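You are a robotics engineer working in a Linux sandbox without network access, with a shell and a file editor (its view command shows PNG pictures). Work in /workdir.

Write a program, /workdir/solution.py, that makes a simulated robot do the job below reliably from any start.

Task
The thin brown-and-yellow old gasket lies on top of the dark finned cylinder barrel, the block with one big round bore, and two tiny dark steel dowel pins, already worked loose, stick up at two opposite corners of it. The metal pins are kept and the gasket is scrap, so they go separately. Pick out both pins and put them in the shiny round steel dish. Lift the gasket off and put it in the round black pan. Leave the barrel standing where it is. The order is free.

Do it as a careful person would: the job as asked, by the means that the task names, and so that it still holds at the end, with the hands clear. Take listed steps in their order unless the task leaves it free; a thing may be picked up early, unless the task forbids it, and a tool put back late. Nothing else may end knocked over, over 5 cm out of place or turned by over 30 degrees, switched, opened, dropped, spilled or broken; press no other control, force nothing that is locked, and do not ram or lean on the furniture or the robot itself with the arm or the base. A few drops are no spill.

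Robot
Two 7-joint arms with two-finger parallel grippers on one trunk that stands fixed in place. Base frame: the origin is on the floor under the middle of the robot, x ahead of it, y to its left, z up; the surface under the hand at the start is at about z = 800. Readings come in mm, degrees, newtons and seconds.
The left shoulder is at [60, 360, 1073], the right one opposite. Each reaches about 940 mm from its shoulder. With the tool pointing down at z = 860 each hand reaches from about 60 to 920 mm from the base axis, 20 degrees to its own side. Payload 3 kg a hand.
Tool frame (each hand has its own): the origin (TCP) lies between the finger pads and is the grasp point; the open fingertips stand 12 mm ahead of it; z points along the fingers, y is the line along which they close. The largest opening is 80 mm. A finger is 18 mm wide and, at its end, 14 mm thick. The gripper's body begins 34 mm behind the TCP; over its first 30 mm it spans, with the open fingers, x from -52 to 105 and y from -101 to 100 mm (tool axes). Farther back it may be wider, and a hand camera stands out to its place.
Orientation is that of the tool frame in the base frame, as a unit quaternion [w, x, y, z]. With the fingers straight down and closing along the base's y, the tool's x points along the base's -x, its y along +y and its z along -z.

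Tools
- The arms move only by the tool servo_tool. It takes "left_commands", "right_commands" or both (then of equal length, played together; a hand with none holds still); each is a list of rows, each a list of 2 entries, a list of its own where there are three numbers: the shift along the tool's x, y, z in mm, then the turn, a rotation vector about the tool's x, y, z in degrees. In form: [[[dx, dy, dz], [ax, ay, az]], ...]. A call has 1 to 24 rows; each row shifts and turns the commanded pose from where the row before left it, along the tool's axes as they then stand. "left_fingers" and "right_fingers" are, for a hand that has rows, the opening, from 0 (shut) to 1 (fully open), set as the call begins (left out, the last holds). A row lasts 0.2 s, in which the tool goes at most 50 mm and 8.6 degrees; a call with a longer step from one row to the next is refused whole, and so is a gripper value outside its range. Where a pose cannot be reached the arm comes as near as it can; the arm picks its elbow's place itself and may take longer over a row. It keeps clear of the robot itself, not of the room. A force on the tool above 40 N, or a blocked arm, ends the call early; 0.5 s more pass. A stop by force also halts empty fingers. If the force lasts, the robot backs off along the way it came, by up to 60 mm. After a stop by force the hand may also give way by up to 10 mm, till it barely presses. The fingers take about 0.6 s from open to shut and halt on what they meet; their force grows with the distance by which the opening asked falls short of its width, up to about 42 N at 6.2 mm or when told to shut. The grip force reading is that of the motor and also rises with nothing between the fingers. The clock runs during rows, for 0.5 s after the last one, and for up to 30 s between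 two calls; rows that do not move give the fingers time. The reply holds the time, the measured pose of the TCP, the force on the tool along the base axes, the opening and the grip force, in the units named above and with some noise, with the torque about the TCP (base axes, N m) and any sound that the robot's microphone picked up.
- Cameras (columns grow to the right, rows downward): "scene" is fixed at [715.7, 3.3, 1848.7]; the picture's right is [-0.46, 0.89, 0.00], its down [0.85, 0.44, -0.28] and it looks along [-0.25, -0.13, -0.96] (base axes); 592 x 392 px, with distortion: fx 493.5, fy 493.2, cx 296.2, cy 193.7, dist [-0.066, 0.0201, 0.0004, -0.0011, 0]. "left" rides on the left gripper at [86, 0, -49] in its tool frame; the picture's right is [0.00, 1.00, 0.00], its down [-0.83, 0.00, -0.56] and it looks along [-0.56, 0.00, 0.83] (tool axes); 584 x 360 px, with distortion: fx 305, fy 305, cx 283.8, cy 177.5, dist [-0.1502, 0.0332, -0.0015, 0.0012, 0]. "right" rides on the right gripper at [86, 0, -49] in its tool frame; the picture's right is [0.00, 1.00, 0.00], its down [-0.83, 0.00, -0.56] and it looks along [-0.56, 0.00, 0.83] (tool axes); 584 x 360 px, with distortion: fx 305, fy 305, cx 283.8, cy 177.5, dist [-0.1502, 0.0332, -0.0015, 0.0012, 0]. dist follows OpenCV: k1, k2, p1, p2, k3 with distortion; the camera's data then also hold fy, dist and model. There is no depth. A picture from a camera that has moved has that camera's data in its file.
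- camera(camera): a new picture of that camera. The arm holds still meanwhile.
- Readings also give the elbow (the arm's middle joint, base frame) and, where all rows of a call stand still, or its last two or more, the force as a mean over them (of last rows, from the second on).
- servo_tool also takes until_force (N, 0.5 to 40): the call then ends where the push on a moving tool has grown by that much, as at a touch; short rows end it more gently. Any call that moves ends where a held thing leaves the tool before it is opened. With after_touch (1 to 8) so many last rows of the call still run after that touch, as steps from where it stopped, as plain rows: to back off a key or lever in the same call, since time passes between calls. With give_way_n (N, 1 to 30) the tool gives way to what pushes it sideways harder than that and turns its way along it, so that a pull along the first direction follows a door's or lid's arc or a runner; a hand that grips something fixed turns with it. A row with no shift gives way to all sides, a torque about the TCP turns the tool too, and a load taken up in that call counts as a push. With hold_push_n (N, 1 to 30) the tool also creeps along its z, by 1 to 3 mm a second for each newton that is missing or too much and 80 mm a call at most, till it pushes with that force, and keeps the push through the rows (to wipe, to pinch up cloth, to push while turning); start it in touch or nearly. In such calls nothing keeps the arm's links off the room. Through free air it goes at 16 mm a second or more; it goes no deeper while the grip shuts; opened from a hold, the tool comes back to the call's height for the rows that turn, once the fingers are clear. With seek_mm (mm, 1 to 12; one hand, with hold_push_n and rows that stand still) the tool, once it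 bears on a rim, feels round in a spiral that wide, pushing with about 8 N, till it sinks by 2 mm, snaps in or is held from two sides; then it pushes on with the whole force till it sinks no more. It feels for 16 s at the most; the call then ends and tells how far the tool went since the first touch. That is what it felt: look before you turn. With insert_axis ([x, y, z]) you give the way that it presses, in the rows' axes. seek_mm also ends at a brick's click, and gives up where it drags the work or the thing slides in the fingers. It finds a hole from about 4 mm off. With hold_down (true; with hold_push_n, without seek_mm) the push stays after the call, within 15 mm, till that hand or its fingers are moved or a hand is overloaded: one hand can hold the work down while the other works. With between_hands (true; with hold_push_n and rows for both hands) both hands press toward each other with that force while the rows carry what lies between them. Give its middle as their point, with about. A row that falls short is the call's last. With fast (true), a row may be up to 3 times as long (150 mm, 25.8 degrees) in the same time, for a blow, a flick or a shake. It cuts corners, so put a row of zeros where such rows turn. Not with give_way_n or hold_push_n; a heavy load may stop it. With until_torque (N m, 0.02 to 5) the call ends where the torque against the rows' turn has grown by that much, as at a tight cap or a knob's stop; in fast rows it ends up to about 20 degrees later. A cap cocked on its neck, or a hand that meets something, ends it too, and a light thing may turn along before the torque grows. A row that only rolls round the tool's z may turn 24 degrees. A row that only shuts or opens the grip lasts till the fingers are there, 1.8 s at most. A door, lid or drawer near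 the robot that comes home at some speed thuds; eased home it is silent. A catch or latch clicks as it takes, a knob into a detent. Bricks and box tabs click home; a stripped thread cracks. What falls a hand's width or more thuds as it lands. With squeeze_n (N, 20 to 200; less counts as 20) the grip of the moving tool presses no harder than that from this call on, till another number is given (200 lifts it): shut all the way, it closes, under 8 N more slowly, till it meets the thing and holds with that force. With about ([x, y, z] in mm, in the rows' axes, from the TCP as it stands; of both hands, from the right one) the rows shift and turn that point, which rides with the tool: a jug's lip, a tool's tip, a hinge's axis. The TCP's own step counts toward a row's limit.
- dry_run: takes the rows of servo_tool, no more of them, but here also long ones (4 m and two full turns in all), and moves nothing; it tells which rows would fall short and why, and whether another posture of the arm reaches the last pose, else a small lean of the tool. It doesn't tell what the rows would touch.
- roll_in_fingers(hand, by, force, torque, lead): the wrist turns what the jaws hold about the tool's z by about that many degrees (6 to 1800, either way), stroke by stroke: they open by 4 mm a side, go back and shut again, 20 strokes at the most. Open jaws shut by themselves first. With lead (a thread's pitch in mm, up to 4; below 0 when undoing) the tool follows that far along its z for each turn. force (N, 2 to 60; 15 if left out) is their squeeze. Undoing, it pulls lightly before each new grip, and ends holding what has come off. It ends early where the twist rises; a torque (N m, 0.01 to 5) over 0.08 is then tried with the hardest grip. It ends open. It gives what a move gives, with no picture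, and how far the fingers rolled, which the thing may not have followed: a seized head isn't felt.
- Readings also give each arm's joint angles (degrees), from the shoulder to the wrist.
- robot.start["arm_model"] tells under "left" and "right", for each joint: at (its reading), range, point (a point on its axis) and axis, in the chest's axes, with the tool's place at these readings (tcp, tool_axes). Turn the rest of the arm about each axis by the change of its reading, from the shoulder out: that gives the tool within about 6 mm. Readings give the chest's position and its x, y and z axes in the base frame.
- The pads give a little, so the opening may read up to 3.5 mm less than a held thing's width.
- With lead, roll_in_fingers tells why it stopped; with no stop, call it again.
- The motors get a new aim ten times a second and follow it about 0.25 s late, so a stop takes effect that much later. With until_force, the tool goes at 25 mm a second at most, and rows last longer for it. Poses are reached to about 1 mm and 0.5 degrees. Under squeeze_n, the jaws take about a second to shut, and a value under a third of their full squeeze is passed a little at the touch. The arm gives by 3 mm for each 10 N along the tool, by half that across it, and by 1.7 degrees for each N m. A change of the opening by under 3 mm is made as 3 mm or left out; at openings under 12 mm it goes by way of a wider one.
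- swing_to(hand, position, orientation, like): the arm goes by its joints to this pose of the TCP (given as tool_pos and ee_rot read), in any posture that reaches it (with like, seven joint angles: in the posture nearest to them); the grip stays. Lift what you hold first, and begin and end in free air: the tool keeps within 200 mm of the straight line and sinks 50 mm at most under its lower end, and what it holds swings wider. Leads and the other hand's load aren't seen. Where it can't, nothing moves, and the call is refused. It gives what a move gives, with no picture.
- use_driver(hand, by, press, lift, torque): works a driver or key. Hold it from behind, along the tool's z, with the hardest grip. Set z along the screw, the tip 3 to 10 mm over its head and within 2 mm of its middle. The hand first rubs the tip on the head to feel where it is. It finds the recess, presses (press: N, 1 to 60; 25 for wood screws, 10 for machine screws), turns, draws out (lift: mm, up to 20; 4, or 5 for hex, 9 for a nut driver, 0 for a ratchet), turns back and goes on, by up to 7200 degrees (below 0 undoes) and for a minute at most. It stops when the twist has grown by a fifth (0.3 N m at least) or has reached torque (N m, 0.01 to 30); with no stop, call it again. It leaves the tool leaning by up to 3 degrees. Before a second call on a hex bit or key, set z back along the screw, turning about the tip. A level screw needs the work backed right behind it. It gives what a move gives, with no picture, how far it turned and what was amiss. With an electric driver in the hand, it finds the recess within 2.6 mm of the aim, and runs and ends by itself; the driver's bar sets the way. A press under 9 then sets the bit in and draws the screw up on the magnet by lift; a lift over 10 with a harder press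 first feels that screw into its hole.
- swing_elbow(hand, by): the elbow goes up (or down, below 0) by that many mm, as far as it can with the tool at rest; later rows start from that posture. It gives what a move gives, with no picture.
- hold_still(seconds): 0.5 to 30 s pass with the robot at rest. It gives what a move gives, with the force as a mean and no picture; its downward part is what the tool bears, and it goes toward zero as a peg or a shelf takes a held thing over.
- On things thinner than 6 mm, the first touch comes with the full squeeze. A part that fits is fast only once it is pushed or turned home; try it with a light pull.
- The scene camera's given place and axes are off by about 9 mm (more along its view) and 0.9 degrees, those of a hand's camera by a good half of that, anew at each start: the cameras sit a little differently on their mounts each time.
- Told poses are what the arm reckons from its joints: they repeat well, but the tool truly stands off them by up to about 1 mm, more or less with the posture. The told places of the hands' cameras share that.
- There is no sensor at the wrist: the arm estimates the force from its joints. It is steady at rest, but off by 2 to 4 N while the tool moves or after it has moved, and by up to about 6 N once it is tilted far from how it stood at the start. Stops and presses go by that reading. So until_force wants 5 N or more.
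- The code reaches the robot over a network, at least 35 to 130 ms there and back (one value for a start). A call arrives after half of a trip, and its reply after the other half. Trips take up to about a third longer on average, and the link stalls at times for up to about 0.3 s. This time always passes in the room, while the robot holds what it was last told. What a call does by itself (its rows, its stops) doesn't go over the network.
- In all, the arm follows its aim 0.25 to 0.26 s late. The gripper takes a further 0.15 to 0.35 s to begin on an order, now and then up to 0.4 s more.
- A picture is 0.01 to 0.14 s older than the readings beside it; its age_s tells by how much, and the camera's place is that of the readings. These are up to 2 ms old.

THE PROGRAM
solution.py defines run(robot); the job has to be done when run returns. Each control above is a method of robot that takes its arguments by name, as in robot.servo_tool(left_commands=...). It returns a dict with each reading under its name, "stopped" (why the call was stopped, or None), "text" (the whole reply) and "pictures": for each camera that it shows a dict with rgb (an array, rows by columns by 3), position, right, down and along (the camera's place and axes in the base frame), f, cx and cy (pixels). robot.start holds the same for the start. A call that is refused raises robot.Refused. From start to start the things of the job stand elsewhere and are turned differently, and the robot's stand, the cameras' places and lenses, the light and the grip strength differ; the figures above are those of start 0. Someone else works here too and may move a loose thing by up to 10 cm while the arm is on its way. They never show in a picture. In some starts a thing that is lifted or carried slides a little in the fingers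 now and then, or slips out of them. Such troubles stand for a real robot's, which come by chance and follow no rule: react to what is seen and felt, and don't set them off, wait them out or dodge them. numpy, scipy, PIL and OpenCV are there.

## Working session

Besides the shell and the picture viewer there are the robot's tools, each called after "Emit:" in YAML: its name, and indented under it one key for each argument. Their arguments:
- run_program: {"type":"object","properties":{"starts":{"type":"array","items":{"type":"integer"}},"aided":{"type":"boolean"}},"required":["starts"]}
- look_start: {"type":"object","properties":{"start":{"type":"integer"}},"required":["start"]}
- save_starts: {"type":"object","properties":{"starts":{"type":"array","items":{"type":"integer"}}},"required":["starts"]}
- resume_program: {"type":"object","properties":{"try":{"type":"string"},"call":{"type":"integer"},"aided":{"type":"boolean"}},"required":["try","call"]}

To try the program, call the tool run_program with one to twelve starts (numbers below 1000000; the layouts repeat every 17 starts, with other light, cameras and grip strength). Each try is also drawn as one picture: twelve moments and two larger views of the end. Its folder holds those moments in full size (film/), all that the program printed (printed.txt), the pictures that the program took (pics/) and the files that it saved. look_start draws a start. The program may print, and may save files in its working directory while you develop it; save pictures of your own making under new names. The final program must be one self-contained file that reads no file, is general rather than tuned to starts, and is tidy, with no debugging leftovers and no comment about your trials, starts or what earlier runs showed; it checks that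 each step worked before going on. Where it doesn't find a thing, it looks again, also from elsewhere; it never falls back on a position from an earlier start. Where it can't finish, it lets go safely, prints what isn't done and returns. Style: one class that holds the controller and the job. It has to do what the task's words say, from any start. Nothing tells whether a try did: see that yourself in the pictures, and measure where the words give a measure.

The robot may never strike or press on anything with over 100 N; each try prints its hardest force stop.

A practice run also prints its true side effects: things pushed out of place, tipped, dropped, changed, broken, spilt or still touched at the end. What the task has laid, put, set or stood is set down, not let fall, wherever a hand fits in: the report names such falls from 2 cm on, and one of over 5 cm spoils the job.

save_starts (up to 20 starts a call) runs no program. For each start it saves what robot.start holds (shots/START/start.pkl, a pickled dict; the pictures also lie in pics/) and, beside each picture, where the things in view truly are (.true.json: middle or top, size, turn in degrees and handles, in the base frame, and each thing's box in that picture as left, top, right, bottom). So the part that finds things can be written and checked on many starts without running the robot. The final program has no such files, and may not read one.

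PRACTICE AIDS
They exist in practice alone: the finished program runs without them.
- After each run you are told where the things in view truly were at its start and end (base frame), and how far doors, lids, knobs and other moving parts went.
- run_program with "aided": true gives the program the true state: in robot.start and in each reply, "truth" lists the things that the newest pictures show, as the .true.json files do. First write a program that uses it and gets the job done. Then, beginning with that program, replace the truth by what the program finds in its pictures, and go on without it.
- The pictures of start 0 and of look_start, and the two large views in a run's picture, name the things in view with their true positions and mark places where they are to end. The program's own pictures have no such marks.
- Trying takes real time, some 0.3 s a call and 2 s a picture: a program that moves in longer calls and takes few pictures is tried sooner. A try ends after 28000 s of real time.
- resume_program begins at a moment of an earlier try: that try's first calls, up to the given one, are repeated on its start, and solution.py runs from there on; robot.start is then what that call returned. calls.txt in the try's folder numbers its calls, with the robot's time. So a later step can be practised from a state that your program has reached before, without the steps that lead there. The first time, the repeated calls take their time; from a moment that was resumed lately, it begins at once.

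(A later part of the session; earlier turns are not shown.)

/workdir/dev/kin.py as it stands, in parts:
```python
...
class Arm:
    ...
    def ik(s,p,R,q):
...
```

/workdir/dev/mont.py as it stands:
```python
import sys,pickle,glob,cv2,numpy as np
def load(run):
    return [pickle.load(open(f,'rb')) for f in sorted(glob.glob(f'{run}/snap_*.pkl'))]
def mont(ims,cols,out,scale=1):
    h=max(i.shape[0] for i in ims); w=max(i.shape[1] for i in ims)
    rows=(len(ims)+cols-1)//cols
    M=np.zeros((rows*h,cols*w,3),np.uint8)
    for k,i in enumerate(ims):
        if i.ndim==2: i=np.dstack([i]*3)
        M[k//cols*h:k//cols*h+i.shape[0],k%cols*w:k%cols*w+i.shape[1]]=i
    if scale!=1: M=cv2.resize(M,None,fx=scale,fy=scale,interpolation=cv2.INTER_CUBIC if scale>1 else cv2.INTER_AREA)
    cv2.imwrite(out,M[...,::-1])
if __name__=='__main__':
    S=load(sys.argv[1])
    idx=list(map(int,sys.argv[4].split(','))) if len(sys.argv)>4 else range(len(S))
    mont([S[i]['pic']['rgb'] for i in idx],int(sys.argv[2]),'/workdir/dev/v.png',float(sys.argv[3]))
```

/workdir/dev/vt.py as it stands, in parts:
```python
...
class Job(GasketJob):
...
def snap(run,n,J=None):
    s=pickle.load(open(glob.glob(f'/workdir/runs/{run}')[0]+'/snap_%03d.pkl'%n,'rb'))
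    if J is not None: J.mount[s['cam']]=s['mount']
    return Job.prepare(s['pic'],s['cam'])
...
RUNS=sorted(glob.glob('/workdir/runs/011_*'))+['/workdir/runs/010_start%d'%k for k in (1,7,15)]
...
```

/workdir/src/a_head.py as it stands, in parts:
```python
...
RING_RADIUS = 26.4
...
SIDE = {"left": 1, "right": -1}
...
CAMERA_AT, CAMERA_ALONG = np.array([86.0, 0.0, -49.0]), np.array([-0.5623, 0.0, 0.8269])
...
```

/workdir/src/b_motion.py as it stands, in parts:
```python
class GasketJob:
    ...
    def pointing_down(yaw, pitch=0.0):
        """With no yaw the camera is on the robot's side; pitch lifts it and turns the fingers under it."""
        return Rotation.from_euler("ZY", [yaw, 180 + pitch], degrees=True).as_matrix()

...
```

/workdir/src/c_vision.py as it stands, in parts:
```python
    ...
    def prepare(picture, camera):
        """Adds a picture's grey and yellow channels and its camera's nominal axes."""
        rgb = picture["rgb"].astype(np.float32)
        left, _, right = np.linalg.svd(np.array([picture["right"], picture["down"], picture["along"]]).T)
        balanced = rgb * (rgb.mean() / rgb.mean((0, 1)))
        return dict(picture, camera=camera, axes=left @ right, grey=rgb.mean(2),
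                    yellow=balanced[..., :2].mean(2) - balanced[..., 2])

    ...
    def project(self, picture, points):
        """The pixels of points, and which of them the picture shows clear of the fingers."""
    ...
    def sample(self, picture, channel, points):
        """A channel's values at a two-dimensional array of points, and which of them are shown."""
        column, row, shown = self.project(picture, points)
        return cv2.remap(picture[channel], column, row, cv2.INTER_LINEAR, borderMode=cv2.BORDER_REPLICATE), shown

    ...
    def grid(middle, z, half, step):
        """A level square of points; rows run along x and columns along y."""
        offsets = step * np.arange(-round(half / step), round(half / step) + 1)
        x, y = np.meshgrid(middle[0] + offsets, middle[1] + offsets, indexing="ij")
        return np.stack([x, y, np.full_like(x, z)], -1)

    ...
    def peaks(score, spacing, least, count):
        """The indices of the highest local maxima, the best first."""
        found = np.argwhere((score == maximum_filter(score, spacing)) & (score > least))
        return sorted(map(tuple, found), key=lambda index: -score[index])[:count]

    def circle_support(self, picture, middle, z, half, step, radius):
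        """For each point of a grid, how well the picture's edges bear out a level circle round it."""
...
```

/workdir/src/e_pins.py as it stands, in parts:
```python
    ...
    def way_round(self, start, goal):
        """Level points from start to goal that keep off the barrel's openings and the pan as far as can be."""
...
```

View /workdir/runs/017_start6/film.png

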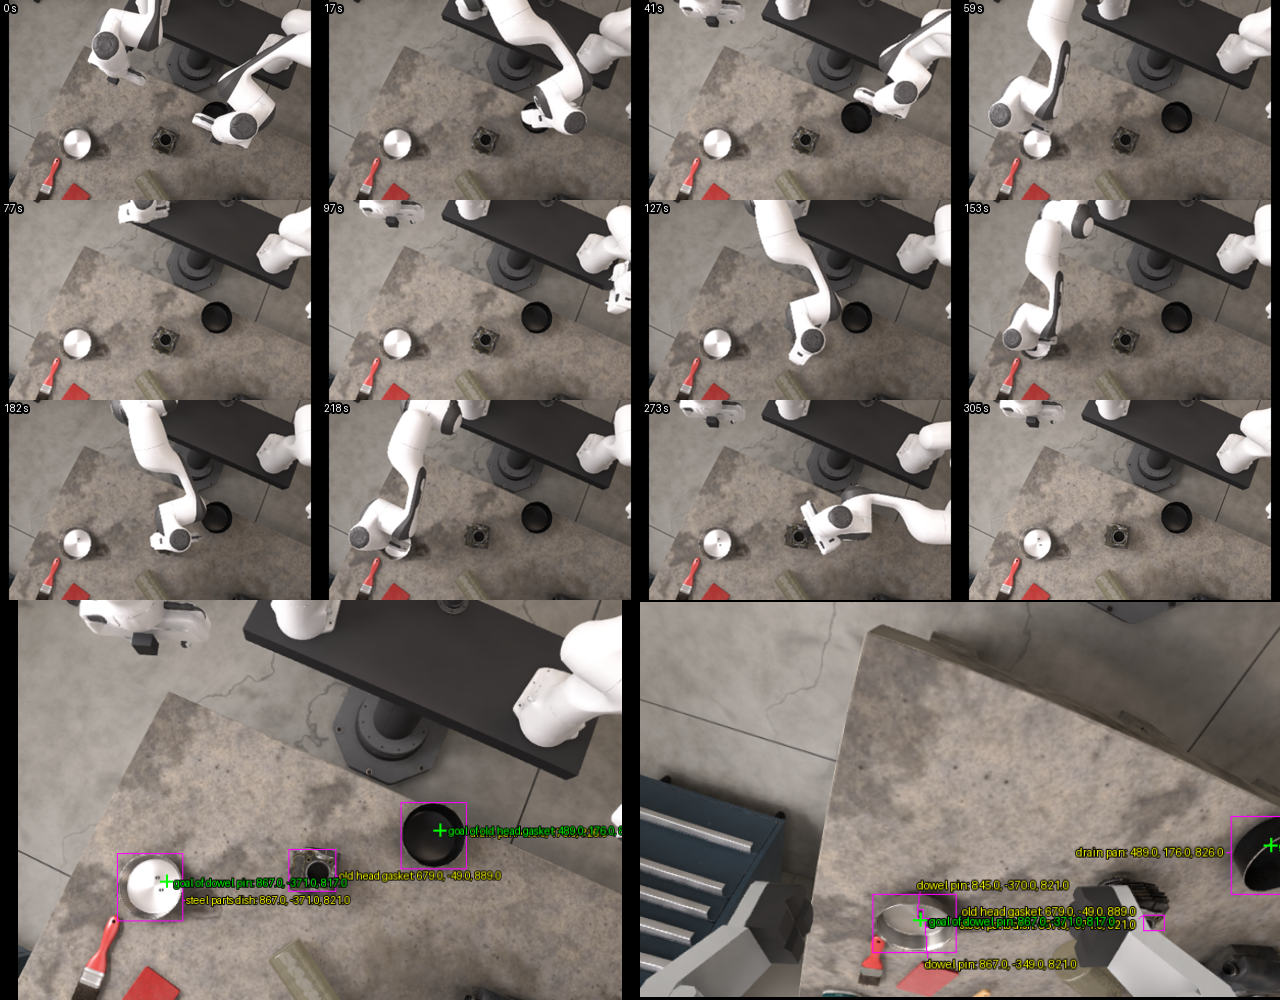

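```bash
cd /workdir; cut -c1-260 runs/017_start6/log.txt | sed -n '/> move_pins/,/> move_gasket/p' | grep -v "picture\|^ *<\|find_" | head -120
```

```text
> move_pins right
  follow left ([420.0, 470.0, 1150.0],z[0.0, -0.0, -1.0]) -> True | t111.9 p[419.6, 468.8, 1151.4] F[-0.3, -2.0, -1.2] w79.9 
  > next_pin right
    > pins_on_barrel right
      > inspect_barrel right
        follow right ([697.1, -14.1, 974.9],z[-0.24, 0.29, -0.93]) -> True | t116.2 p[699.4, -15.9, 975.5] F[-1.7, -0.1, -1.2] w79.9 
        follow right ([675.4, 7.0, 979.5],z[0.0, 0.0, -1.0]) -> True | t120.1 p[676.1, 7.5, 979.8] F[-0.4, 1.0, -1.4] w79.9 
        follow right ([678.7, 3.0, 979.5],z[0.0, 0.0, -1.0]) -> True | t124.6 p[678.6, 2.8, 979.5] F[-1.0, 1.2, -0.3] w79.9 
        calibrate  -> ([679.4, -0.3, 889.9, -0.3],0.91) mount [3.7, 6.4, 0.8, 0.1, 0.1, -0.0]
  > pick_pin right [693.9, -30.3, 889.9] None
    follow right ([693.9, -30.3, 930.6],z[0.0, 0.0, -1.0]) -> True | t130.9 p[693.8, -30.6, 930.1] F[-0.1, 1.2, 0.8] w25.8 
    > lower right [693.9, -30.3, 906.1] 0
      follow right ([693.9, -30.3, 911.1],z[-0.01, 0.0, -1.0]) 5.00 -> True | t132.3 p[693.6, -29.7, 911.8] F[0.4, -0.5, -0.4] w25.8 
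      follow right ([693.9, -30.3, 906.1],z[-0.01, 0.0, -1.0]) 1.50 -> True | t133.8 p[694.3, -31.1, 905.6] F[0.5, 0.8, -0.2] w25.8 
    grip right 0 -> None | t136.2 p[694.4, -31.1, 905.7] F[0.5, 0.8, -0.3] w7.5 
    follow right ([693.9, -30.3, 925.6],z[0.0, 0.0, -1.0]) 5.00 -> True | t137.6 p[693.6, -30.3, 926.0] F[-0.7, 1.9, 0.2] w7.5 
  > place_pin right
    > dish_pose right
    > carry_pin right ([836.0, -369.7, 826.7],z[0.0, 0.0, -1.0])
      follow right ([836.0, -369.7, 870.0],z[0.0, 0.0, -1.0]) 14.00 -> True | t145.6 p[835.7, -369.7, 869.2] F[-0.9, 1.9, 0.1] w7.5 
    > vessel_stays right dish
    > dish_pose right
    > carry_pin right ([844.0, -369.7, 826.7],z[0.0, 0.0, -1.0])
      follow right ([844.0, -369.7, 870.0],z[0.0, 0.0, -1.0]) 14.00 -> True | t147.9 p[844.8, -369.0, 871.0] F[0.0, 2.1, -0.5] w7.5 
    > vessel_stays right dish
    > lower right [844.0, -369.7, 829.7] 9
      follow right ([844.0, -369.7, 834.7],z[-0.0, 0.0, -1.0]) 5.00 -> True | t153.4 p[843.6, -370.1, 835.0] F[-0.4, 1.3, 0.7] w7.5 
      follow right ([844.0, -369.7, 820.7],z[-0.0, 0.0, -1.0]) 1.50 -> False | t155.6 p[844.5, -369.9, 830.1] F[0.0, 0.8, 0.1] w7.5 stopped in row 8 (right hand): the force on the tool changed by as muc q[-9, 63, 15, 54, -15, 63, -14]
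      follow right ([844.5, -369.9, 832.6],z[-0.0, 0.0, -1.0]) 15.00 -> True | t156.4 p[844.4, -370.0, 832.1] F[0.4, 0.7, -0.4] w7.5 
    grip right 26.00 -> None | t158.2 p[844.4, -370.0, 832.2] F[0.3, 0.7, -0.4] w25.5 
    follow right ([844.4, -370.0, 877.2],z[-0.0, 0.0, -1.0]) 15.00 -> True | t159.4 p[844.3, -370.4, 877.0] F[0.7, 0.9, -0.2] w25.5 
  > next_pin right
    > pins_on_barrel right
      > inspect_barrel right
        follow right ([697.1, -21.4, 968.6],z[-0.24, 0.29, -0.93]) -> True | t163.1 p[695.9, -20.5, 968.8] F[-0.1, 0.5, -0.5] w79.9 
        follow right ([675.5, -0.3, 973.2],z[0.0, 0.0, -1.0]) -> True | t167.2 p[675.4, -0.3, 973.6] F[1.0, 2.4, -1.3] w79.9 
        follow right ([678.8, -4.2, 973.2],z[0.0, 0.0, -1.0]) -> True | t171.6 p[678.5, -4.3, 972.9] F[-0.2, 1.0, -0.4] w79.9 
        calibrate  -> ([679.5, -0.3, 890.5, -0.3],0.92) mount [3.8, 6.5, 0.5, 0.1, 0.1, -0.0]
  > pick_pin right [664.5, 29.7, 890.5] None
    follow right ([664.5, 29.7, 931.2],z[0.0, 0.0, -1.0]) -> True | t179.0 p[665.1, 30.2, 931.4] F[0.9, 1.6, -0.3] w25.8 
    > lower right [664.5, 29.7, 906.7] 0
      follow right ([664.5, 29.7, 911.7],z[-0.0, 0.0, -1.0]) 5.00 -> True | t180.4 p[664.7, 29.4, 912.0] F[-0.5, 2.5, -0.2] w25.8 
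      follow right ([664.5, 29.7, 906.7],z[-0.0, 0.0, -1.0]) 1.50 -> True | t181.8 p[664.0, 29.9, 906.9] F[-0.6, 3.0, -1.4] w25.8 
    grip right 0 -> None | t184.0 p[663.9, 29.9, 906.7] F[-0.6, 3.0, -1.2] w7.5 
    follow right ([664.5, 29.7, 926.2],z[0.0, 0.0, -1.0]) 5.00 -> True | t185.4 p[664.8, 29.5, 926.2] F[0.7, 2.8, -0.6] w7.5 
  > place_pin right
    > dish_pose right
      reaches right ([888.0, -370.3, 826.7],z[0.0, 0.0, -1.0]) -> False
    > carry_pin right ([866.3, -348.0, 826.7],z[0.0, 0.0, -1.0])
      follow right ([866.3, -348.0, 870.0],z[0.0, 0.0, -1.0]) 14.00 -> False | t197.2 p[799.9, -287.9, 872.2] F[-0.8, -0.3, 0.8] w7.5 
    > dish_pose right
      reaches right ([888.0, -370.3, 826.7],z[0.0, 0.0, -1.0]) -> False
    > carry_pin right ([866.3, -348.0, 826.7],z[0.0, 0.0, -1.0])
      follow right ([866.3, -348.0, 870.0],z[0.0, 0.0, -1.0]) 14.00 -> True | t200.1 p[866.0, -347.2, 870.2] F[0.1, 0.7, -1.0] w7.5 
    > vessel_stays right dish
    > lower right [866.3, -348.0, 829.7] 9
      follow right ([866.3, -348.0, 834.7],z[-0.0, -0.0, -1.0]) 5.00 -> True | t205.8 p[865.5, -348.1, 834.5] F[0.9, 1.1, -0.3] w7.5 
      follow right ([866.3, -348.0, 820.7],z[-0.0, -0.0, -1.0]) 1.50 -> False | t207.5 p[865.9, -348.1, 831.7] F[0.0, 0.8, -0.4] w7.5 stopped in row 5 (right hand): the force on the tool changed by as muc q[-1, 80, 11, 23, -11, 77, -17]
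      follow right ([865.9, -348.1, 834.2],z[0.0, -0.01, -1.0]) 15.00 -> True | t208.5 p[865.9, -348.2, 833.4] F[0.4, 0.6, -1.3] w7.5 
    grip right 26.00 -> None | t210.4 p[865.8, -348.3, 834.2] F[0.0, 1.2, 0.5] w25.5 
    follow right ([865.8, -348.3, 879.2],z[-0.0, -0.0, -1.0]) 15.00 -> True | t211.7 p[866.1, -348.3, 878.3] F[-0.6, 1.3, 0.2] w25.5 
  > pins_in_dish right
    > see_vessel right dish
      reaches right ([856.3, -376.8, 1007.5],z[-0.21, -0.15, -0.97]) -> False
      follow right ([824.2, -334.9, 998.7],z[0.0, -0.0, -1.0]) -> True | t214.9 p[824.3, -334.8, 999.4] F[-0.6, 2.2, -0.7] w79.9 
    reaches right ([878.3, -386.6, 931.8],z[-0.24, 0.29, -0.93]) -> False
    follow right ([839.5, -372.0, 930.4],z[0.0, 0.0, -1.0]) -> True | t218.3 p[839.7, -372.9, 930.5] F[0.6, 1.1, 0.3] w79.9 
    follow right ([861.4, -398.1, 930.4],z[0.0, 0.0, -1.0]) -> True | t222.8 p[860.6, -397.7, 930.1] F[0.7, 0.6, 0.2] w79.9 
    reaches right ([869.7, -369.4, 933.3],z[-0.21, -0.15, -0.97]) -> False
    follow right ([845.7, -355.0, 930.4],z[0.0, -0.0, -1.0]) -> True | t228.0 p[846.0, -355.0, 931.0] F[-0.7, 0.7, -0.1] w79.9 
> let_go right
  follow right ([420.0, -470.0, 1150.0],z[0.0, 0.0, -1.0]) -> True | t234.3 p[419.6, -469.6, 1149.4] F[-0.6, 1.4, -0.2] w79.9 
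> move_gasket left
```

```bash
cd /workdir; cut -c1-200 runs/017_start6/log.txt | sed -n '1,/> move_pins/p' | grep -v "^ *<\|follow" | head -70; cd dev; python3 - <<'E'
from vt import *
J=Job(); J.barrel=np.array([679.5,-.3,890.5,-.3]); J.vessels={'dish':np.array([866,-370,841.]),'pan':np.array([488,168,853.])}
print(J.way_round(np.array([664.5,29.7,926]),np.array([866.3,-348,826]))[::4])
E
```

```text
> survey 
  picture right -> pic #1
  find_vessel pic dish (600,-140) 380 -> [862.0, -380.0, 841.0] cpu0.1
  find_vessel pic pan (600,-140) 380 -> [490.0, 164.0, 853.0] cpu0.1
  > see_vessel right dish
    reaches right ([852.3, -386.8, 1007.5],z[-0.21, -0.15, -0.97]) -> False
    picture right -> pic #2
    find_vessel pic dish [862.0, -380.0, 841.0] 150 -> [858.0, -370.0, 841.0] cpu0.0
  > see_vessel right pan
    picture right -> pic #3
    find_vessel pic pan [490.0, 164.0, 853.0] 150 -> [488.0, 168.0, 853.0] cpu0.0
  find_gasket pic (600,-140) 888.00 300 -> ([471.6, 98.1, 878.7, 64.2],0.27) cpu0.4
  > see_gasket right [471.6, 98.1, 878.7, 64.2]
    picture right -> pic #4
    find_gasket pic [471.6, 98.1, 878.7, 64.2] 878.69 60 12 -> ([454.9, 135.3, 881.9, -109.8],0.35) cpu0.4
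    picture right -> pic #5
    find_gasket pic [471.6, 98.1, 878.7, 64.2] 878.69 60 12 -> ([477.0, 120.1, 882.0, -22.2],0.37) cpu0.3
    picture right -> pic #6
    find_gasket pic [471.6, 98.1, 878.7, 64.2] 878.69 60 12 -> ([517.2, 123.0, 891.0, -114.0],0.38) cpu0.3
  picture left -> pic #7
  find_gasket pic (560,220) 888.00 300 -> ([468.5, 192.7, 891.8, 82.2],0.32) cpu0.4
  > see_gasket left [468.5, 192.7, 891.8, 82.2]
    picture left -> pic #8
    find_gasket pic [468.5, 192.7, 891.8, 82.2] 891.81 60 12 -> ([460.8, 201.9, 883.1, -162.0],0.37) cpu0.3
    picture left -> pic #9
    find_gasket pic [468.5, 192.7, 891.8, 82.2] 891.81 60 12 -> ([462.8, 181.3, 895.9, -14.0],0.41) cpu0.4
    picture left -> pic #10
    find_gasket pic [468.5, 192.7, 891.8, 82.2] 891.81 60 12 -> ([467.5, 232.0, 892.6, 78.9],0.36) cpu0.4
  picture right -> pic #11
  find_gasket pic (720,-340) 888.00 300 -> ([797.6, -372.9, 877.7, 1.4],0.23) cpu0.4
  > see_gasket right [797.6, -372.9, 877.7, 1.4]
    picture right -> pic #12
    find_gasket pic [797.6, -372.9, 877.7, 1.4] 877.71 60 12 -> ([799.3, -363.5, 871.2, -2.7],0.36) cpu0.3
    picture right -> pic #13
    find_gasket pic [797.6, -372.9, 877.7, 1.4] 877.71 60 12 -> ([810.3, -380.2, 865.8, 21.6],0.34) cpu0.4
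    picture right -> pic #14
    find_gasket pic [797.6, -372.9, 877.7, 1.4] 877.71 60 12 -> ([824.0, -414.7, 876.6, -117.6],0.33) cpu0.4
  picture right -> pic #15
  find_gasket pic (430,-330) 888.00 300 -> ([252.2, -303.3, 888.5, 68.4],0.31) cpu0.4
  > see_gasket right [252.2, -303.3, 888.5, 68.4]
    reaches right ([225.7, -303.3, 1004.9],z[0.0, 0.0, -1.0]) -> False
    reaches right ([247.6, -329.3, 1004.9],z[0.0, 0.0, -1.0]) -> False
    picture right -> pic #16
    find_gasket pic [252.2, -303.3, 888.5, 68.4] 888.51 60 12 -> ([219.5, -352.8, 888.8, 93.4],0.35) cpu0.3
    picture right -> pic #17
    find_gasket pic [252.2, -303.3, 888.5, 68.4] 888.51 60 12 -> ([223.1, -349.6, 883.1, -103.6],0.40) cpu0.3
    reaches right ([247.6, -329.3, 1004.9],z[0.0, 0.0, -1.0]) -> False
    picture right -> pic #18
    find_gasket pic [252.2, -303.3, 888.5, 68.4] 888.51 60 12 -> ([262.8, -320.8, 883.3, -46.2],0.37) cpu0.3
  picture left -> pic #19
  find_gasket pic (470,400) 888.00 300 -> ([288.6, 365.5, 875.8, 45.3],0.29) cpu0.3
  > see_gasket left [288.6, 365.5, 875.8, 45.3]
    reaches left ([262.1, 365.5, 992.2],z[0.0, 0.0, -1.0]) -> False
    picture left -> pic #20
    find_gasket pic [288.6, 365.5, 875.8, 45.3] 875.79 60 12 -> ([241.0, 397.9, 883.9, -39.9],0.36) cpu0.3
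    picture left -> pic #21
    find_gasket pic [288.6, 365.5, 875.8, 45.3] 875.79 60 12 -> ([306.2, 388.9, 885.5, -1.9],0.41) cpu0.3
    picture left -> pic #22
    find_gasket pic [288.6, 365.5, 875.8, 45.3] 875.79 60 12 -> ([237.5, 406.1, 871.7, -106.7],0.38) cpu0.3
  picture left -> pic #23
  find_gasket pic (720,100) 888.00 300 -> ([684.8, 5.1, 895.0, -0.1],0.44) cpu0.3
  > see_gasket left [684.8, 5.1, 895.0, -0.1]
    picture left -> pic #24
    find_gasket pic [684.8, 5.1, 895.0, -0.1] 894.96 60 12 -> ([679.4, 7.0, 896.2, 0.1],0.86) cpu0.1
> move_pins right
[[ 664.5   29.7]
 [ 664.7   70.9]
 [ 676.2  101.7]
 [ 721.5  101.5]
 [ 766.9  101.2]
 [ 793.6   77.5]
 [ 801.7   30.2]
 [ 809.7  -17.1]
 [ 817.8  -64.3]
 [ 825.9 -111.6]
 [ 834.  -158.9]
 [ 842.1 -206.2]
 [ 850.1 -253.4]
 [ 858.2 -300.7]
 [ 866.3 -348. ]]
```

```bash
cd /workdir; for s in 8 14 15 2; do echo == $s; cut -c1-210 runs/017_start$s/log.txt | grep "< survey\|left the tool\|stray_pin\|pick_pin\|place_pin\|> swing\|< swing\|pinch_gasket\|find_gasket.* 60 0.00\|find_pins\|> lay\|follow.*False" | grep -v "force on the tool changed\|15.00 -> False"; done
```

```text
== 8
< survey None
      find_pins (pic,pic,pic) [591.9, -1.4, 889.9] 889.90 60 -> ((2.61,[595.4, -29.9, 889.9],None),(2.48,[565.4, 30.1, 889.9],None),(1.16,[621.9, -34.4, 889.9],0),(1.06,[621.9, 34.1, 889.9],0)) cpu1.3
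  > pick_pin right [595.4, -29.9, 889.9] None
  < pick_pin True
  > place_pin right
  < place_pin True
      find_pins (pic,pic,pic) [591.9, -1.4, 890.1] 890.06 60 -> ((2.48,[565.4, 30.1, 890.1],None),(1.13,[620.9, -34.4, 890.1],0),(1.03,[621.9, 34.1, 890.1],0),(0.76,[609.4, -44.4, 890.1],60)) cpu1.4
  > pick_pin right [565.4, 30.1, 890.1] None
  < pick_pin True
  > place_pin right
      follow right ([696.0, -326.9, 870.0],z[0.0, 0.0, -1.0]) 14.00 -> False | t177.6 p[516.9, -140.0, 869.2] F[2.1, 0.9, 0.6] w0.0 stopped in row 24 (right hand): the held thing left the tool; the comm q[-15, 
  < place_pin False
    > stray_pin right [516.9, -140.0, 869.2] 3
      find_pins (pic) [516.9, -140.0, 869.2] 800.00 130 -> ((1.75,[517.4, -147.0, 800.0],45),(0.99,[494.4, -108.5, 800.0],None),(0.88,[399.9, -194.5, 800.0],None),(0.80,[594.4, -257.0, 800.0],None)) cpu1.3
      find_pins (pic,pic,pic) [517.4, -147.0, 800.0] 800.00 20 -> ((1.12,[515.9, -146.0, 800.0],60)) cpu0.2
    < stray_pin (1.12,[515.9, -146.0, 800.0],60)
  > pick_pin right [515.9, -146.0, 800.0] 60
  < pick_pin True
  > place_pin right
  < place_pin True
    find_pins (pic,pic,pic) [672.0, -324.0, 814.0] 814.00 62 -> ((1.93,[651.5, -329.0, 814.0],None),(1.31,[697.0, -328.0, 814.0],15),(0.35,[730.5, -323.0, 814.0],120),(0.35,[725.0, -298.0, 814.0],90)) cpu1.3
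        find_gasket pic [580.6, -1.9, 888.8, 0.2] 888.84 60 0.00 -> ([557.3, -2.9, 888.8, 1.6],0.83) cpu0.0
        find_gasket pic [557.3, -2.9, 888.8, 1.6] 888.84 60 0.00 -> ([553.3, -3.3, 888.8, 1.7],0.76) cpu0.0
    > pinch_gasket left ([523.3, 20.9, 893.5],z[0.87, 0.0, -0.5]) 360.22
        > swing left ([498.3, 20.8, 1080.0],z[0.87, 0.0, -0.5]) (45,20,-10,..7,55)
        < swing True | t296.5 p[498.5, 21.3, 1079.9] F[0.8, 0.1, 2.0] w80.1  q[49, -8, -6, 138, -91, 37, 26]
    < pinch_gasket True
  > lay_gasket left [-25.5, 0.0, 40.4]
  > swing left ([420.0, 470.0, 1150.0],z[0.0, -0.0, -1.0]) (0,-20,0,..7,0)
  < swing True | t339.9 p[420.7, 470.2, 1149.9] F[1.4, -2.6, -2.3] w80.1  q[11, -36, -23, 138, -14, 75, -23]
== 14
< survey None
      find_pins (pic,pic,pic) [642.4, -2.0, 890.2] 890.15 60 -> ((2.57,[645.4, -30.5, 890.2],None),(2.41,[615.9, 29.5, 890.2],None),(1.04,[672.9, -35.0, 890.2],0),(1.01,[672.4, 33.5, 890.2],0)) cpu1.4
  > pick_pin right [645.4, -30.5, 890.2] None
  < pick_pin True
  > place_pin right
  < place_pin True
      find_pins (pic,pic,pic) [642.4, -2.0, 890.7] 890.74 60 -> ((2.43,[615.9, 29.5, 890.7],None),(1.08,[672.4, -35.0, 890.7],0),(0.96,[672.9, 33.5, 890.7],0),(0.81,[649.9, -35.0, 890.7],None)) cpu1.2
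  > pick_pin right [615.9, 29.5, 890.7] None
  < pick_pin True
  > place_pin right
      follow right ([642.0, -364.2, 870.0],z[0.0, 0.0, -1.0]) 14.00 -> False | t106.9 p[535.0, -77.9, 869.3] F[-0.1, 0.9, 1.9] w0.0 stopped in row 6 (right hand): the held thing left the tool; the comma q[19, 1
  < place_pin False
    > stray_pin right [535.0, -77.9, 869.3] 3
      find_pins (pic) [535.0, -77.9, 869.3] 800.00 130 -> ((2.20,[537.0, -58.9, 800.0],None),(0.94,[543.0, -106.4, 800.0],None),(0.82,[432.5, -17.4, 800.0],None),(0.82,[448.0, -191.9, 800.0],None)) cpu1.0
      find_pins (pic,pic,pic) [537.0, -58.9, 800.0] 800.00 20 -> ((2.30,[536.5, -58.9, 800.0],None)) cpu0.3
    < stray_pin (2.30,[536.5, -58.9, 800.0],None)
  > pick_pin right [536.5, -58.9, 800.0] None
  < pick_pin False
    > stray_pin right [535.0, -77.9, 869.3] 3
      find_pins (pic) [535.0, -77.9, 869.3] 800.00 130 -> ((2.39,[443.0, -46.9, 800.0],None),(0.92,[543.5, -106.4, 800.0],None),(0.80,[448.0, -191.9, 800.0],None),(0.80,[432.5, -17.4, 800.0],None)) cpu1.1
      find_pins (pic,pic,pic) [443.0, -46.9, 800.0] 800.00 20 -> ((2.31,[443.0, -46.9, 800.0],None),(0.33,[460.5, -61.4, 800.0],150)) cpu0.2
    < stray_pin (2.31,[443.0, -46.9, 800.0],None)
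  > pick_pin right [443.0, -46.9, 800.0] None
  < pick_pin True
  > place_pin right
  < place_pin True
    find_pins (pic,pic,pic) [614.0, -366.0, 814.0] 814.00 62 -> ((2.19,[641.5, -365.0, 814.0],None),(1.72,[598.5, -364.0, 814.0],None),(0.39,[667.5, -340.0, 814.0],90)) cpu1.3
        find_gasket pic [629.9, 1.5, 889.0, 0.6] 889.02 60 0.00 -> ([611.0, 0.5, 889.0, 1.7],0.86) cpu0.0
        find_gasket pic [611.0, 0.5, 889.0, 1.7] 889.02 60 0.00 -> ([602.7, 0.9, 889.0, 1.9],0.85) cpu0.0
        find_gasket pic [602.7, 0.9, 889.0, 1.9] 889.02 60 0.00 -> ([601.8, 0.4, 889.0, 2.0],0.85) cpu0.0
    > pinch_gasket left ([571.8, 24.5, 893.2],z[0.87, 0.01, -0.5]) 360.55
        > swing left ([546.8, 24.2, 1080.0],z[0.87, 0.01, -0.5]) (45,20,-10,..7,55)
        < swing True | t276.5 p[547.1, 23.8, 1080.4] F[1.8, 0.2, 0.9] w80.1  q[32, -3, 6, 131, -93, 32, 26]
    < pinch_gasket True
  > lay_gasket left [-25.5, 0.0, 40.4]
  > swing left ([420.0, 470.0, 1150.0],z[0.0, -0.0, -1.0]) (0,-20,0,..7,0)
  < swing True | t320.4 p[420.0, 469.9, 1150.1] F[0.6, -2.1, -0.7] w80.1  q[11, -36, -23, 138, -14, 75, -23]
== 15
< survey None
  > swing left ([420.0, 470.0, 1150.0],z[0.0, -0.0, -1.0]) (0,-20,0,..7,0)
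  < swing True | t105.7 p[419.8, 470.2, 1150.0] F[1.1, 0.0, -0.5] w79.9  q[11, -36, -23, 138, -13, 76, -23]
      find_pins (pic,pic,pic) [641.6, -1.0, 890.2] 890.23 60 -> ((2.64,[645.1, -29.5, 890.2],None),(2.46,[615.1, 30.5, 890.2],None),(1.14,[671.6, -34.0, 890.2],0),(1.09,[671.6, 34.5, 890.2],0)) cpu1.3
  > pick_pin right [645.1, -29.5, 890.2] None
  < pick_pin True
  > place_pin right
  < place_pin True
      find_pins (pic,pic,pic) [641.7, -0.8, 889.9] 889.93 60 -> ((2.46,[615.2, 30.7, 889.9],None),(1.21,[672.2, -33.8, 889.9],0),(1.11,[671.2, 34.2, 889.9],0),(0.71,[671.2, -17.3, 889.9],0)) cpu1.3
  > pick_pin right [615.2, 30.7, 889.9] None
  < pick_pin True
  > place_pin right
  < place_pin True
    find_pins (pic,pic,pic) [454.0, -62.0, 814.0] 814.00 62 -> ((2.12,[435.5, -79.5, 814.0],None),(2.01,[470.5, -53.5, 814.0],None)) cpu1.1
  > swing right ([420.0, -470.0, 1150.0],z[0.0, 0.0, -1.0]) (0,-20,0,..7,0)
  < swing True | t210.3 p[419.7, -469.9, 1149.9] F[1.0, 2.1, 0.8] w79.9  q[11, -36, -23, 138, -14, 75, -23]
        find_gasket pic [629.4, -0.8, 889.9, 0.3] 889.89 60 0.00 -> ([606.9, -1.1, 889.9, 1.4],0.76) cpu0.0
        find_gasket pic [606.9, -1.1, 889.9, 1.4] 889.89 60 0.00 -> ([599.4, -1.1, 889.9, 1.8],0.73) cpu0.0
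        find_gasket pic [599.4, -1.1, 889.9, 1.8] 889.89 60 0.00 -> ([598.0, -1.1, 889.9, 1.9],0.72) cpu0.0
    > pinch_gasket left ([568.4, 24.6, 893.5],z[0.77, -0.4, -0.5]) 332.27
        > swing left ([546.2, 36.2, 1080.0],z[0.77, -0.4, -0.5]) (45,20,-10,..7,55)
        < swing True | t276.5 p[546.0, 36.8, 1079.9] F[2.0, -5.3, 2.3] w79.9  q[43, -1, -13, 125, -147, 4, 58]
    < pinch_gasket True
  > lay_gasket left [-4.5, 0.0, 47.9]
  > swing left ([420.0, 470.0, 1150.0],z[0.0, -0.0, -1.0]) (0,-20,0,..7,0)
  < swing True | t318.4 p[419.8, 470.3, 1149.9] F[0.2, -0.6, -0.2] w79.9  q[11, -36, -23, 138, -13, 76, -24]
== 2
< survey None
      find_pins (pic,pic,pic) [541.3, 98.0, 890.0] 890.01 60 -> ((2.67,[544.8, 69.5, 890.0],None),(2.41,[514.8, 129.5, 890.0],None),(1.07,[570.3, 65.5, 890.0],0),(1.03,[571.3, 134.0, 890.0],0)) cpu1.4
  > pick_pin right [544.8, 69.5, 890.0] None
  < pick_pin True
  > place_pin right
  < place_pin True
      find_pins (pic,pic,pic) [541.4, 97.8, 890.6] 890.61 60 -> ((2.34,[514.9, 129.3, 890.6],None),(1.07,[571.4, 132.8, 890.6],0),(1.06,[570.9, 64.8, 890.6],0),(0.80,[558.9, 54.3, 890.6],60)) cpu1.3
  > pick_pin right [514.9, 129.3, 890.6] None
  < pick_pin True
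  > place_pin right
  < place_pin True
    find_pins (pic,pic,pic) [764.0, -144.0, 814.0] 814.00 62 -> ((2.14,[784.5, -137.5, 814.0],None),(1.90,[741.5, -151.0, 814.0],None),(0.35,[816.0, -116.0, 814.0],90)) cpu1.4
        find_gasket pic [528.4, 100.4, 889.7, 0.1] 889.69 60 0.00 -> ([509.3, 99.2, 889.7, 1.0],0.87) cpu0.0
        find_gasket pic [509.3, 99.2, 889.7, 1.0] 889.69 60 0.00 -> ([501.8, 98.8, 889.7, 1.2],0.86) cpu0.0
        find_gasket pic [501.8, 98.8, 889.7, 1.2] 889.68 60 0.00 -> ([500.3, 98.9, 889.7, 1.2],0.85) cpu0.0
    > pinch_gasket left ([470.6, 123.3, 893.4],z[0.87, 0.0, -0.5]) 360.12
        > swing left ([445.6, 123.3, 1080.0],z[0.87, 0.0, -0.5]) (45,20,-10,..7,55)
        < swing True | t236.2 p[445.5, 122.9, 1079.7] F[-1.0, 2.6, -1.6] w80.0  q[35, -28, 0, 156, -95, 30, 25]
    < pinch_gasket True
  > lay_gasket left [-25.8, 0.0, 40.2]
  > swing left ([420.0, 470.0, 1150.0],z[0.0, -0.0, -1.0]) (0,-20,0,..7,0)
  < swing True | t275.6 p[419.9, 470.4, 1150.3] F[-0.5, -0.6, -0.4] w80.0  q[11, -36, -23, 138, -13, 76, -24]
```

```bash
cd /workdir/dev; cat > s1.py <<'E'
from vt import *
from kin import Arm
import json
J=Job(); arms={h:Arm(h) for h in SIDE}
L=[]
for k in range(17):
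    T={}
    for f in glob.glob(f'../shots/{k}/pics/*.true.json'):
        for u in json.load(open(f))['things']: T[u['name']]=u
    L.append([T[n]['centre'][:2] for n in ('cylinder barrel','steel parts dish','drain pan')])
L=np.array(L)
ref=snap('016_start0',1)
def pic(hand,t,d,yaw,pitch):
    A=J.pointing_down(-SIDE[hand]*yaw,pitch); p=np.array(t,float)-A@(d*CAMERA_ALONG+CAMERA_AT)
    ax=A@np.array([[0,1,0],[-.8269,0,-.5623],CAMERA_ALONG]).T
    return dict(ref,position=p+A@CAMERA_AT,axes=ax,camera=hand),p,A
a=np.linspace(0,6.28,16,endpoint=False); ring=np.stack([np.cos(a),np.sin(a),0*a],-1)
def cov(P,c,z,r):
    pts=np.c_[c,np.full(len(c),z)][:,None]+r*ring
    return J.project(P,pts)[2].mean(1)
def reach(hand,p,A):
    q,m,e=arms[hand].ik(p,A,arms[hand].at.copy()); return m,np.degrees(q).round()
if __name__=='__main__':
  for hand,kind,xs,ys,ds in (('right',0,(600,640,680,720),(-60,-20,20),(370,410)),('right',1,(600,660,720),(-330,-280),(400,460)),('left',2,(500,560),(240,280),(380,))):
    R=[]
    for x in xs:
      for y in ys:
        for d in ds:
          for yaw,pitch in ((35,15),(0,0),(80,0),(0,15),(60,10)):
            P,p,A=pic(hand,(x,y,800),d,yaw,pitch)
            c=[(cov(P,L[:,0],888,55)>.9).sum(),(cov(P,L[:,1],841,75)>.6).sum(),(cov(P,L[:,2],853,75)>.6).sum()]
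            R.append((c[kind]*10+sum(c),x,y,d,yaw,pitch,c,p,A))
    R.sort(key=lambda r:-r[0])
    for r in R[:9]: print(hand,r[1:7],r[7],*reach(hand,*r[7:]))
    print()
E
python3 s1.py 2>&1 | sed 's/np.int64//g'
```

```text
right (720, -60, 410, 35, 15, [(17), (8), (9)]) [ 667.1  -97.  1117.6] 57.27334853615331 [20. 32.  7. 63. -6. 99. -9.]
right (680, -20, 410, 35, 15, [(17), (5), (11)]) [ 627.1  -57.  1117.6] 64.88957234713618 [21. 28. 10. 71. -6. 97. -4.]
right (720, 20, 410, 60, 10, [(17), (1), (9)]) [ 674.   -59.7 1110.7] 60.67021909907347 [ 22.  32.   8.  67.  -9.  91. -30.]
right (680, 20, 410, 60, 10, [(17), (2), (7)]) [ 634.   -59.7 1110.7] 73.80589948134812 [ 20.  23.  12.  80.  -9.  86. -28.]
right (720, -20, 410, 60, 10, [(17), (2), (7)]) [ 674.   -99.7 1110.7] 67.83644315070846 [ 18.  27.   9.  74.  -9.  88. -33.]
right (680, 20, 370, 60, 10, [(17), (1), (7)]) [ 642.2  -45.5 1074.2] 72.31138333281238 [ 21.  27.  11.  80. -10.  83. -26.]
right (680, 20, 410, 35, 15, [(16), (4), (13)]) [ 627.1  -17.  1117.6] 56.1839393522775 [ 26.  33.   9.  62.  -5. 100.  -1.]
right (680, -20, 410, 0, 15, [(16), (8), (8)]) [ 615.4  -20.  1117.6] 65.23001397107481 [22. 28. 10. 71.  3. 94. 31.]
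right (680, 20, 410, 0, 0, [(16), (8), (8)]) [ 535.5   20.  1090. ] 70.86707251281122 [ 22.  10.  18. 103.  -3.  67.  41.]

right (660, -280, 460, 60, 10, [(0), (16), (0)]) [ 603.8 -377.4 1156.3] 68.79852489120765 [  5.  -0.  -4. 105.  -9.  80. -57.]
right (720, -330, 460, 60, 10, [(0), (16), (0)]) [ 663.8 -427.4 1156.3] 83.11664840528758 [  1.  11.  -5.  91.  -8.  82. -63.]
right (660, -280, 460, 0, 0, [(14), (14), (1)]) [ 487.3 -280.  1131.4] 41.348977009647285 [  6. -22.   4. 133.   1.  69.   9.]
right (720, -330, 460, 35, 15, [(3), (15), (0)]) [ 653.6 -376.5 1164.8] 77.67392541331319 [  4.  15.  -3.  84.  -8.  94. -34.]
right (660, -280, 460, 35, 15, [(1), (15), (0)]) [ 593.6 -326.5 1164.8] 75.82694334118403 [  6.   4.  -0.  98.  -7.  91. -28.]
right (600, -330, 400, 80, 0, [(0), (15), (0)]) [ 575.9 -466.8 1081.8] 52.3719019287502 [  4.  -4. -15. 122.  -1.  62. -91.]
right (600, -330, 460, 80, 0, [(0), (15), (0)]) [ 570.  -500.  1131.4] 58.121123153610114 [  3.  -6. -18. 116.  -2.  70. -94.]
right (600, -330, 460, 60, 10, [(0), (15), (0)]) [ 543.8 -427.4 1156.3] 56.91419304208272 [  5. -11.  -9. 117. -11.  78. -61.]
right (600, -280, 400, 80, 0, [(0), (15), (0)]) [ 575.9 -416.8 1081.8] 50.84452843652358 [  6.  -5. -12. 123.  -1.  62. -85.]

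left (560, 240, 380, 0, 15, [(5), (1), (17)]) [ 505.3  240.  1089.2] 52.56495941333988 [  8.  -7.   5. 121.   4.  80.  12.]
left (560, 240, 380, 0, 0, [(5), (0), (17)]) [ 432.3  240.  1065.2] 27.002384179783053 [  8. -28.   9. 147.   5.  60.  14.]
left (560, 280, 380, 0, 0, [(2), (0), (17)]) [ 432.3  280.  1065.2] 25.365603903323805 [  7. -29.   5. 149.   3.  61.  10.]
left (560, 280, 380, 0, 15, [(3), (0), (16)]) [ 505.3  280.  1089.2] 51.111840673186585 [  7.  -8.   3. 123.   3.  80.   8.]
left (500, 240, 380, 0, 0, [(1), (1), (16)]) [ 372.3  240.  1065.2] 18.642802327987777 [  9. -39.  11. 155.   8.  64.  14.]
left (500, 240, 380, 0, 15, [(1), (1), (16)]) [ 445.3  240.  1089.2] 42.044692160179004 [  8. -17.   7. 132.   6.  80.  12.]
left (500, 280, 380, 0, 0, [(1), (0), (16)]) [ 372.3  280.  1065.2] 16.870546006841185 [  7. -42.   6. 157.   5.  64.  10.]
left (500, 280, 380, 0, 15, [(1), (0), (16)]) [ 445.3  280.  1089.2] 40.57228436819088 [  6. -19.   4. 133.   4.  80.   9.]
left (500, 240, 380, 35, 15, [(0), (0), (16)]) [ 455.2  271.4 1089.2] 41.93744348076158 [ 13. -17.   1. 132.  -5.  79. -19.]
```

```bash
cd /workdir/dev; cat > v6.py <<'E'
from vt import *
import json
J=Job()
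def barrel(k):
    for f in glob.glob(f'../shots/{k%17}/pics/*.true.json'):
        for u in json.load(open(f))['things']:
            if u['name']=='cylinder barrel': return np.array(u['centre'][:2])+(-10,2)
def hints(p,mid,half):
    sq=(mid,888,half,2.0)
    grey,shown=J.sample(p,'grey',J.grid(*sq))
    dark=cv2.blur(((grey<0.5*np.median(grey[shown]))&shown).astype(np.float32),(41,41))
    bore=cv2.blur(((grey<0.3*np.median(grey[shown]))&shown).astype(np.float32),(15,15))
    sup=J.circle_support(p,*sq,RING_RADIUS)
    sc=sup*dark*bore
    return [(J.grid(*sq)[i],sc[i],sup[i],dark[i],bore[i]) for i in J.peaks(sc,31,.02,4)]
P=[]
for r in RUNS+glob.glob('../runs/015_*'):
    k=int(r.split('start')[1])
    for s in load(r)[:2]:
        if s['tag'] in('survey','wide'): P.append((k,J.prepare(s['pic'],s['cam'])))
for r in glob.glob('../runs/01[67]_*'): P.append((int(r.split('start')[1]),snap(os.path.basename(r),1)))
np.set_printoptions(precision=2)
F=[]
for k,p in P:
    b=barrel(k); a=np.linspace(0,6.28,16); c=J.project(p,np.r_[b,888]+45*np.stack([np.cos(a),np.sin(a),0*a],-1))[2].mean()
    H=hints(p,(600,0),400)
    t=[(i,np.array(h[1:])) for i,h in enumerate(H) if np.linalg.norm(h[0][:2]-b)<25]
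    f=[h[1] for h in H if np.linalg.norm(h[0][:2]-b)>60]
    F.append(max(f+[0]))
    if c>.5: print(k,'%.1f'%c,t[:1],'%.2f'%F[-1])
print(np.sort(F)[-8:])
E
python3 v6.py
```

```text
10 0.7 [(2, array([0.25, 0.72, 0.35, 0.98]))] 0.36
10 1.0 [(0, array([0.43, 0.73, 0.59, 1.  ]))] 0.32
12 1.0 [(0, array([0.3 , 0.75, 0.41, 1.  ]))] 0.28
12 1.0 [(0, array([0.47, 0.7 , 0.67, 1.  ]))] 0.29
13 1.0 [(1, array([0.32, 0.73, 0.44, 1.  ]))] 0.36
13 1.0 [(0, array([0.52, 0.75, 0.7 , 1.  ]))] 0.12
14 1.0 [(1, array([0.29, 0.77, 0.39, 0.97]))] 0.30
14 1.0 [(0, array([0.42, 0.74, 0.57, 1.  ]))] 0.06
16 1.0 [(0, array([0.35, 0.76, 0.46, 1.  ]))] 0.28
16 1.0 [(0, array([0.49, 0.7 , 0.7 , 1.  ]))] 0.10
2 1.0 [(0, array([0.36, 0.8 , 0.45, 1.  ]))] 0.29
2 0.7 [(0, array([0.45, 0.78, 0.58, 1.  ]))] 0.19
5 1.0 [(1, array([0.28, 0.73, 0.39, 0.96]))] 0.29
5 1.0 [(0, array([0.46, 0.68, 0.68, 1.  ]))] 0.00
8 1.0 [(0, array([0.34, 0.78, 0.43, 1.  ]))] 0.27
8 1.0 [(0, array([0.47, 0.69, 0.67, 1.  ]))] 0.08
9 1.0 [(1, array([0.34, 0.76, 0.45, 0.99]))] 0.42
9 1.0 [(0, array([0.41, 0.72, 0.57, 1.  ]))] 0.03
1 1.0 [(0, array([0.32, 0.76, 0.43, 0.99]))] 0.32
1 1.0 [(0, array([0.45, 0.66, 0.68, 1.  ]))] 0.30
7 1.0 [(1, array([0.3 , 0.75, 0.41, 0.97]))] 0.37
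7 1.0 [(0, array([0.45, 0.78, 0.58, 1.  ]))] 0.13
15 1.0 [(0, array([0.33, 0.77, 0.43, 0.99]))] 0.29
15 1.0 [(0, array([0.45, 0.71, 0.64, 1.  ]))] 0.16
0 1.0 [(0, array([0.46, 0.71, 0.65, 1.  ]))] 0.29
13 1.0 [(0, array([0.47, 0.75, 0.64, 1.  ]))] 0.31
15 0.7 [(0, array([0.38, 0.74, 0.52, 1.  ]))] 0.20
7 1.0 [(0, array([0.48, 0.8 , 0.6 , 1.  ]))] 0.33
2 0.7 [(0, array([0.44, 0.76, 0.59, 0.99]))] 0.17
10 1.0 [(0, array([0.45, 0.76, 0.59, 1.  ]))] 0.27
4 1.0 [(0, array([0.55, 0.81, 0.68, 1.  ]))] 0.34
3 0.7 [(0, array([0.41, 0.77, 0.54, 1.  ]))] 0.14
1 0.7 [(0, array([0.42, 0.66, 0.64, 1.  ]))] 0.33
0 1.0 [(0, array([0.5 , 0.72, 0.69, 1.  ]))] 0.27
1 0.7 [(0, array([0.42, 0.67, 0.63, 1.  ]))] 0.33
[0.33 0.33 0.33 0.34 0.36 0.36 0.37 0.42]
```

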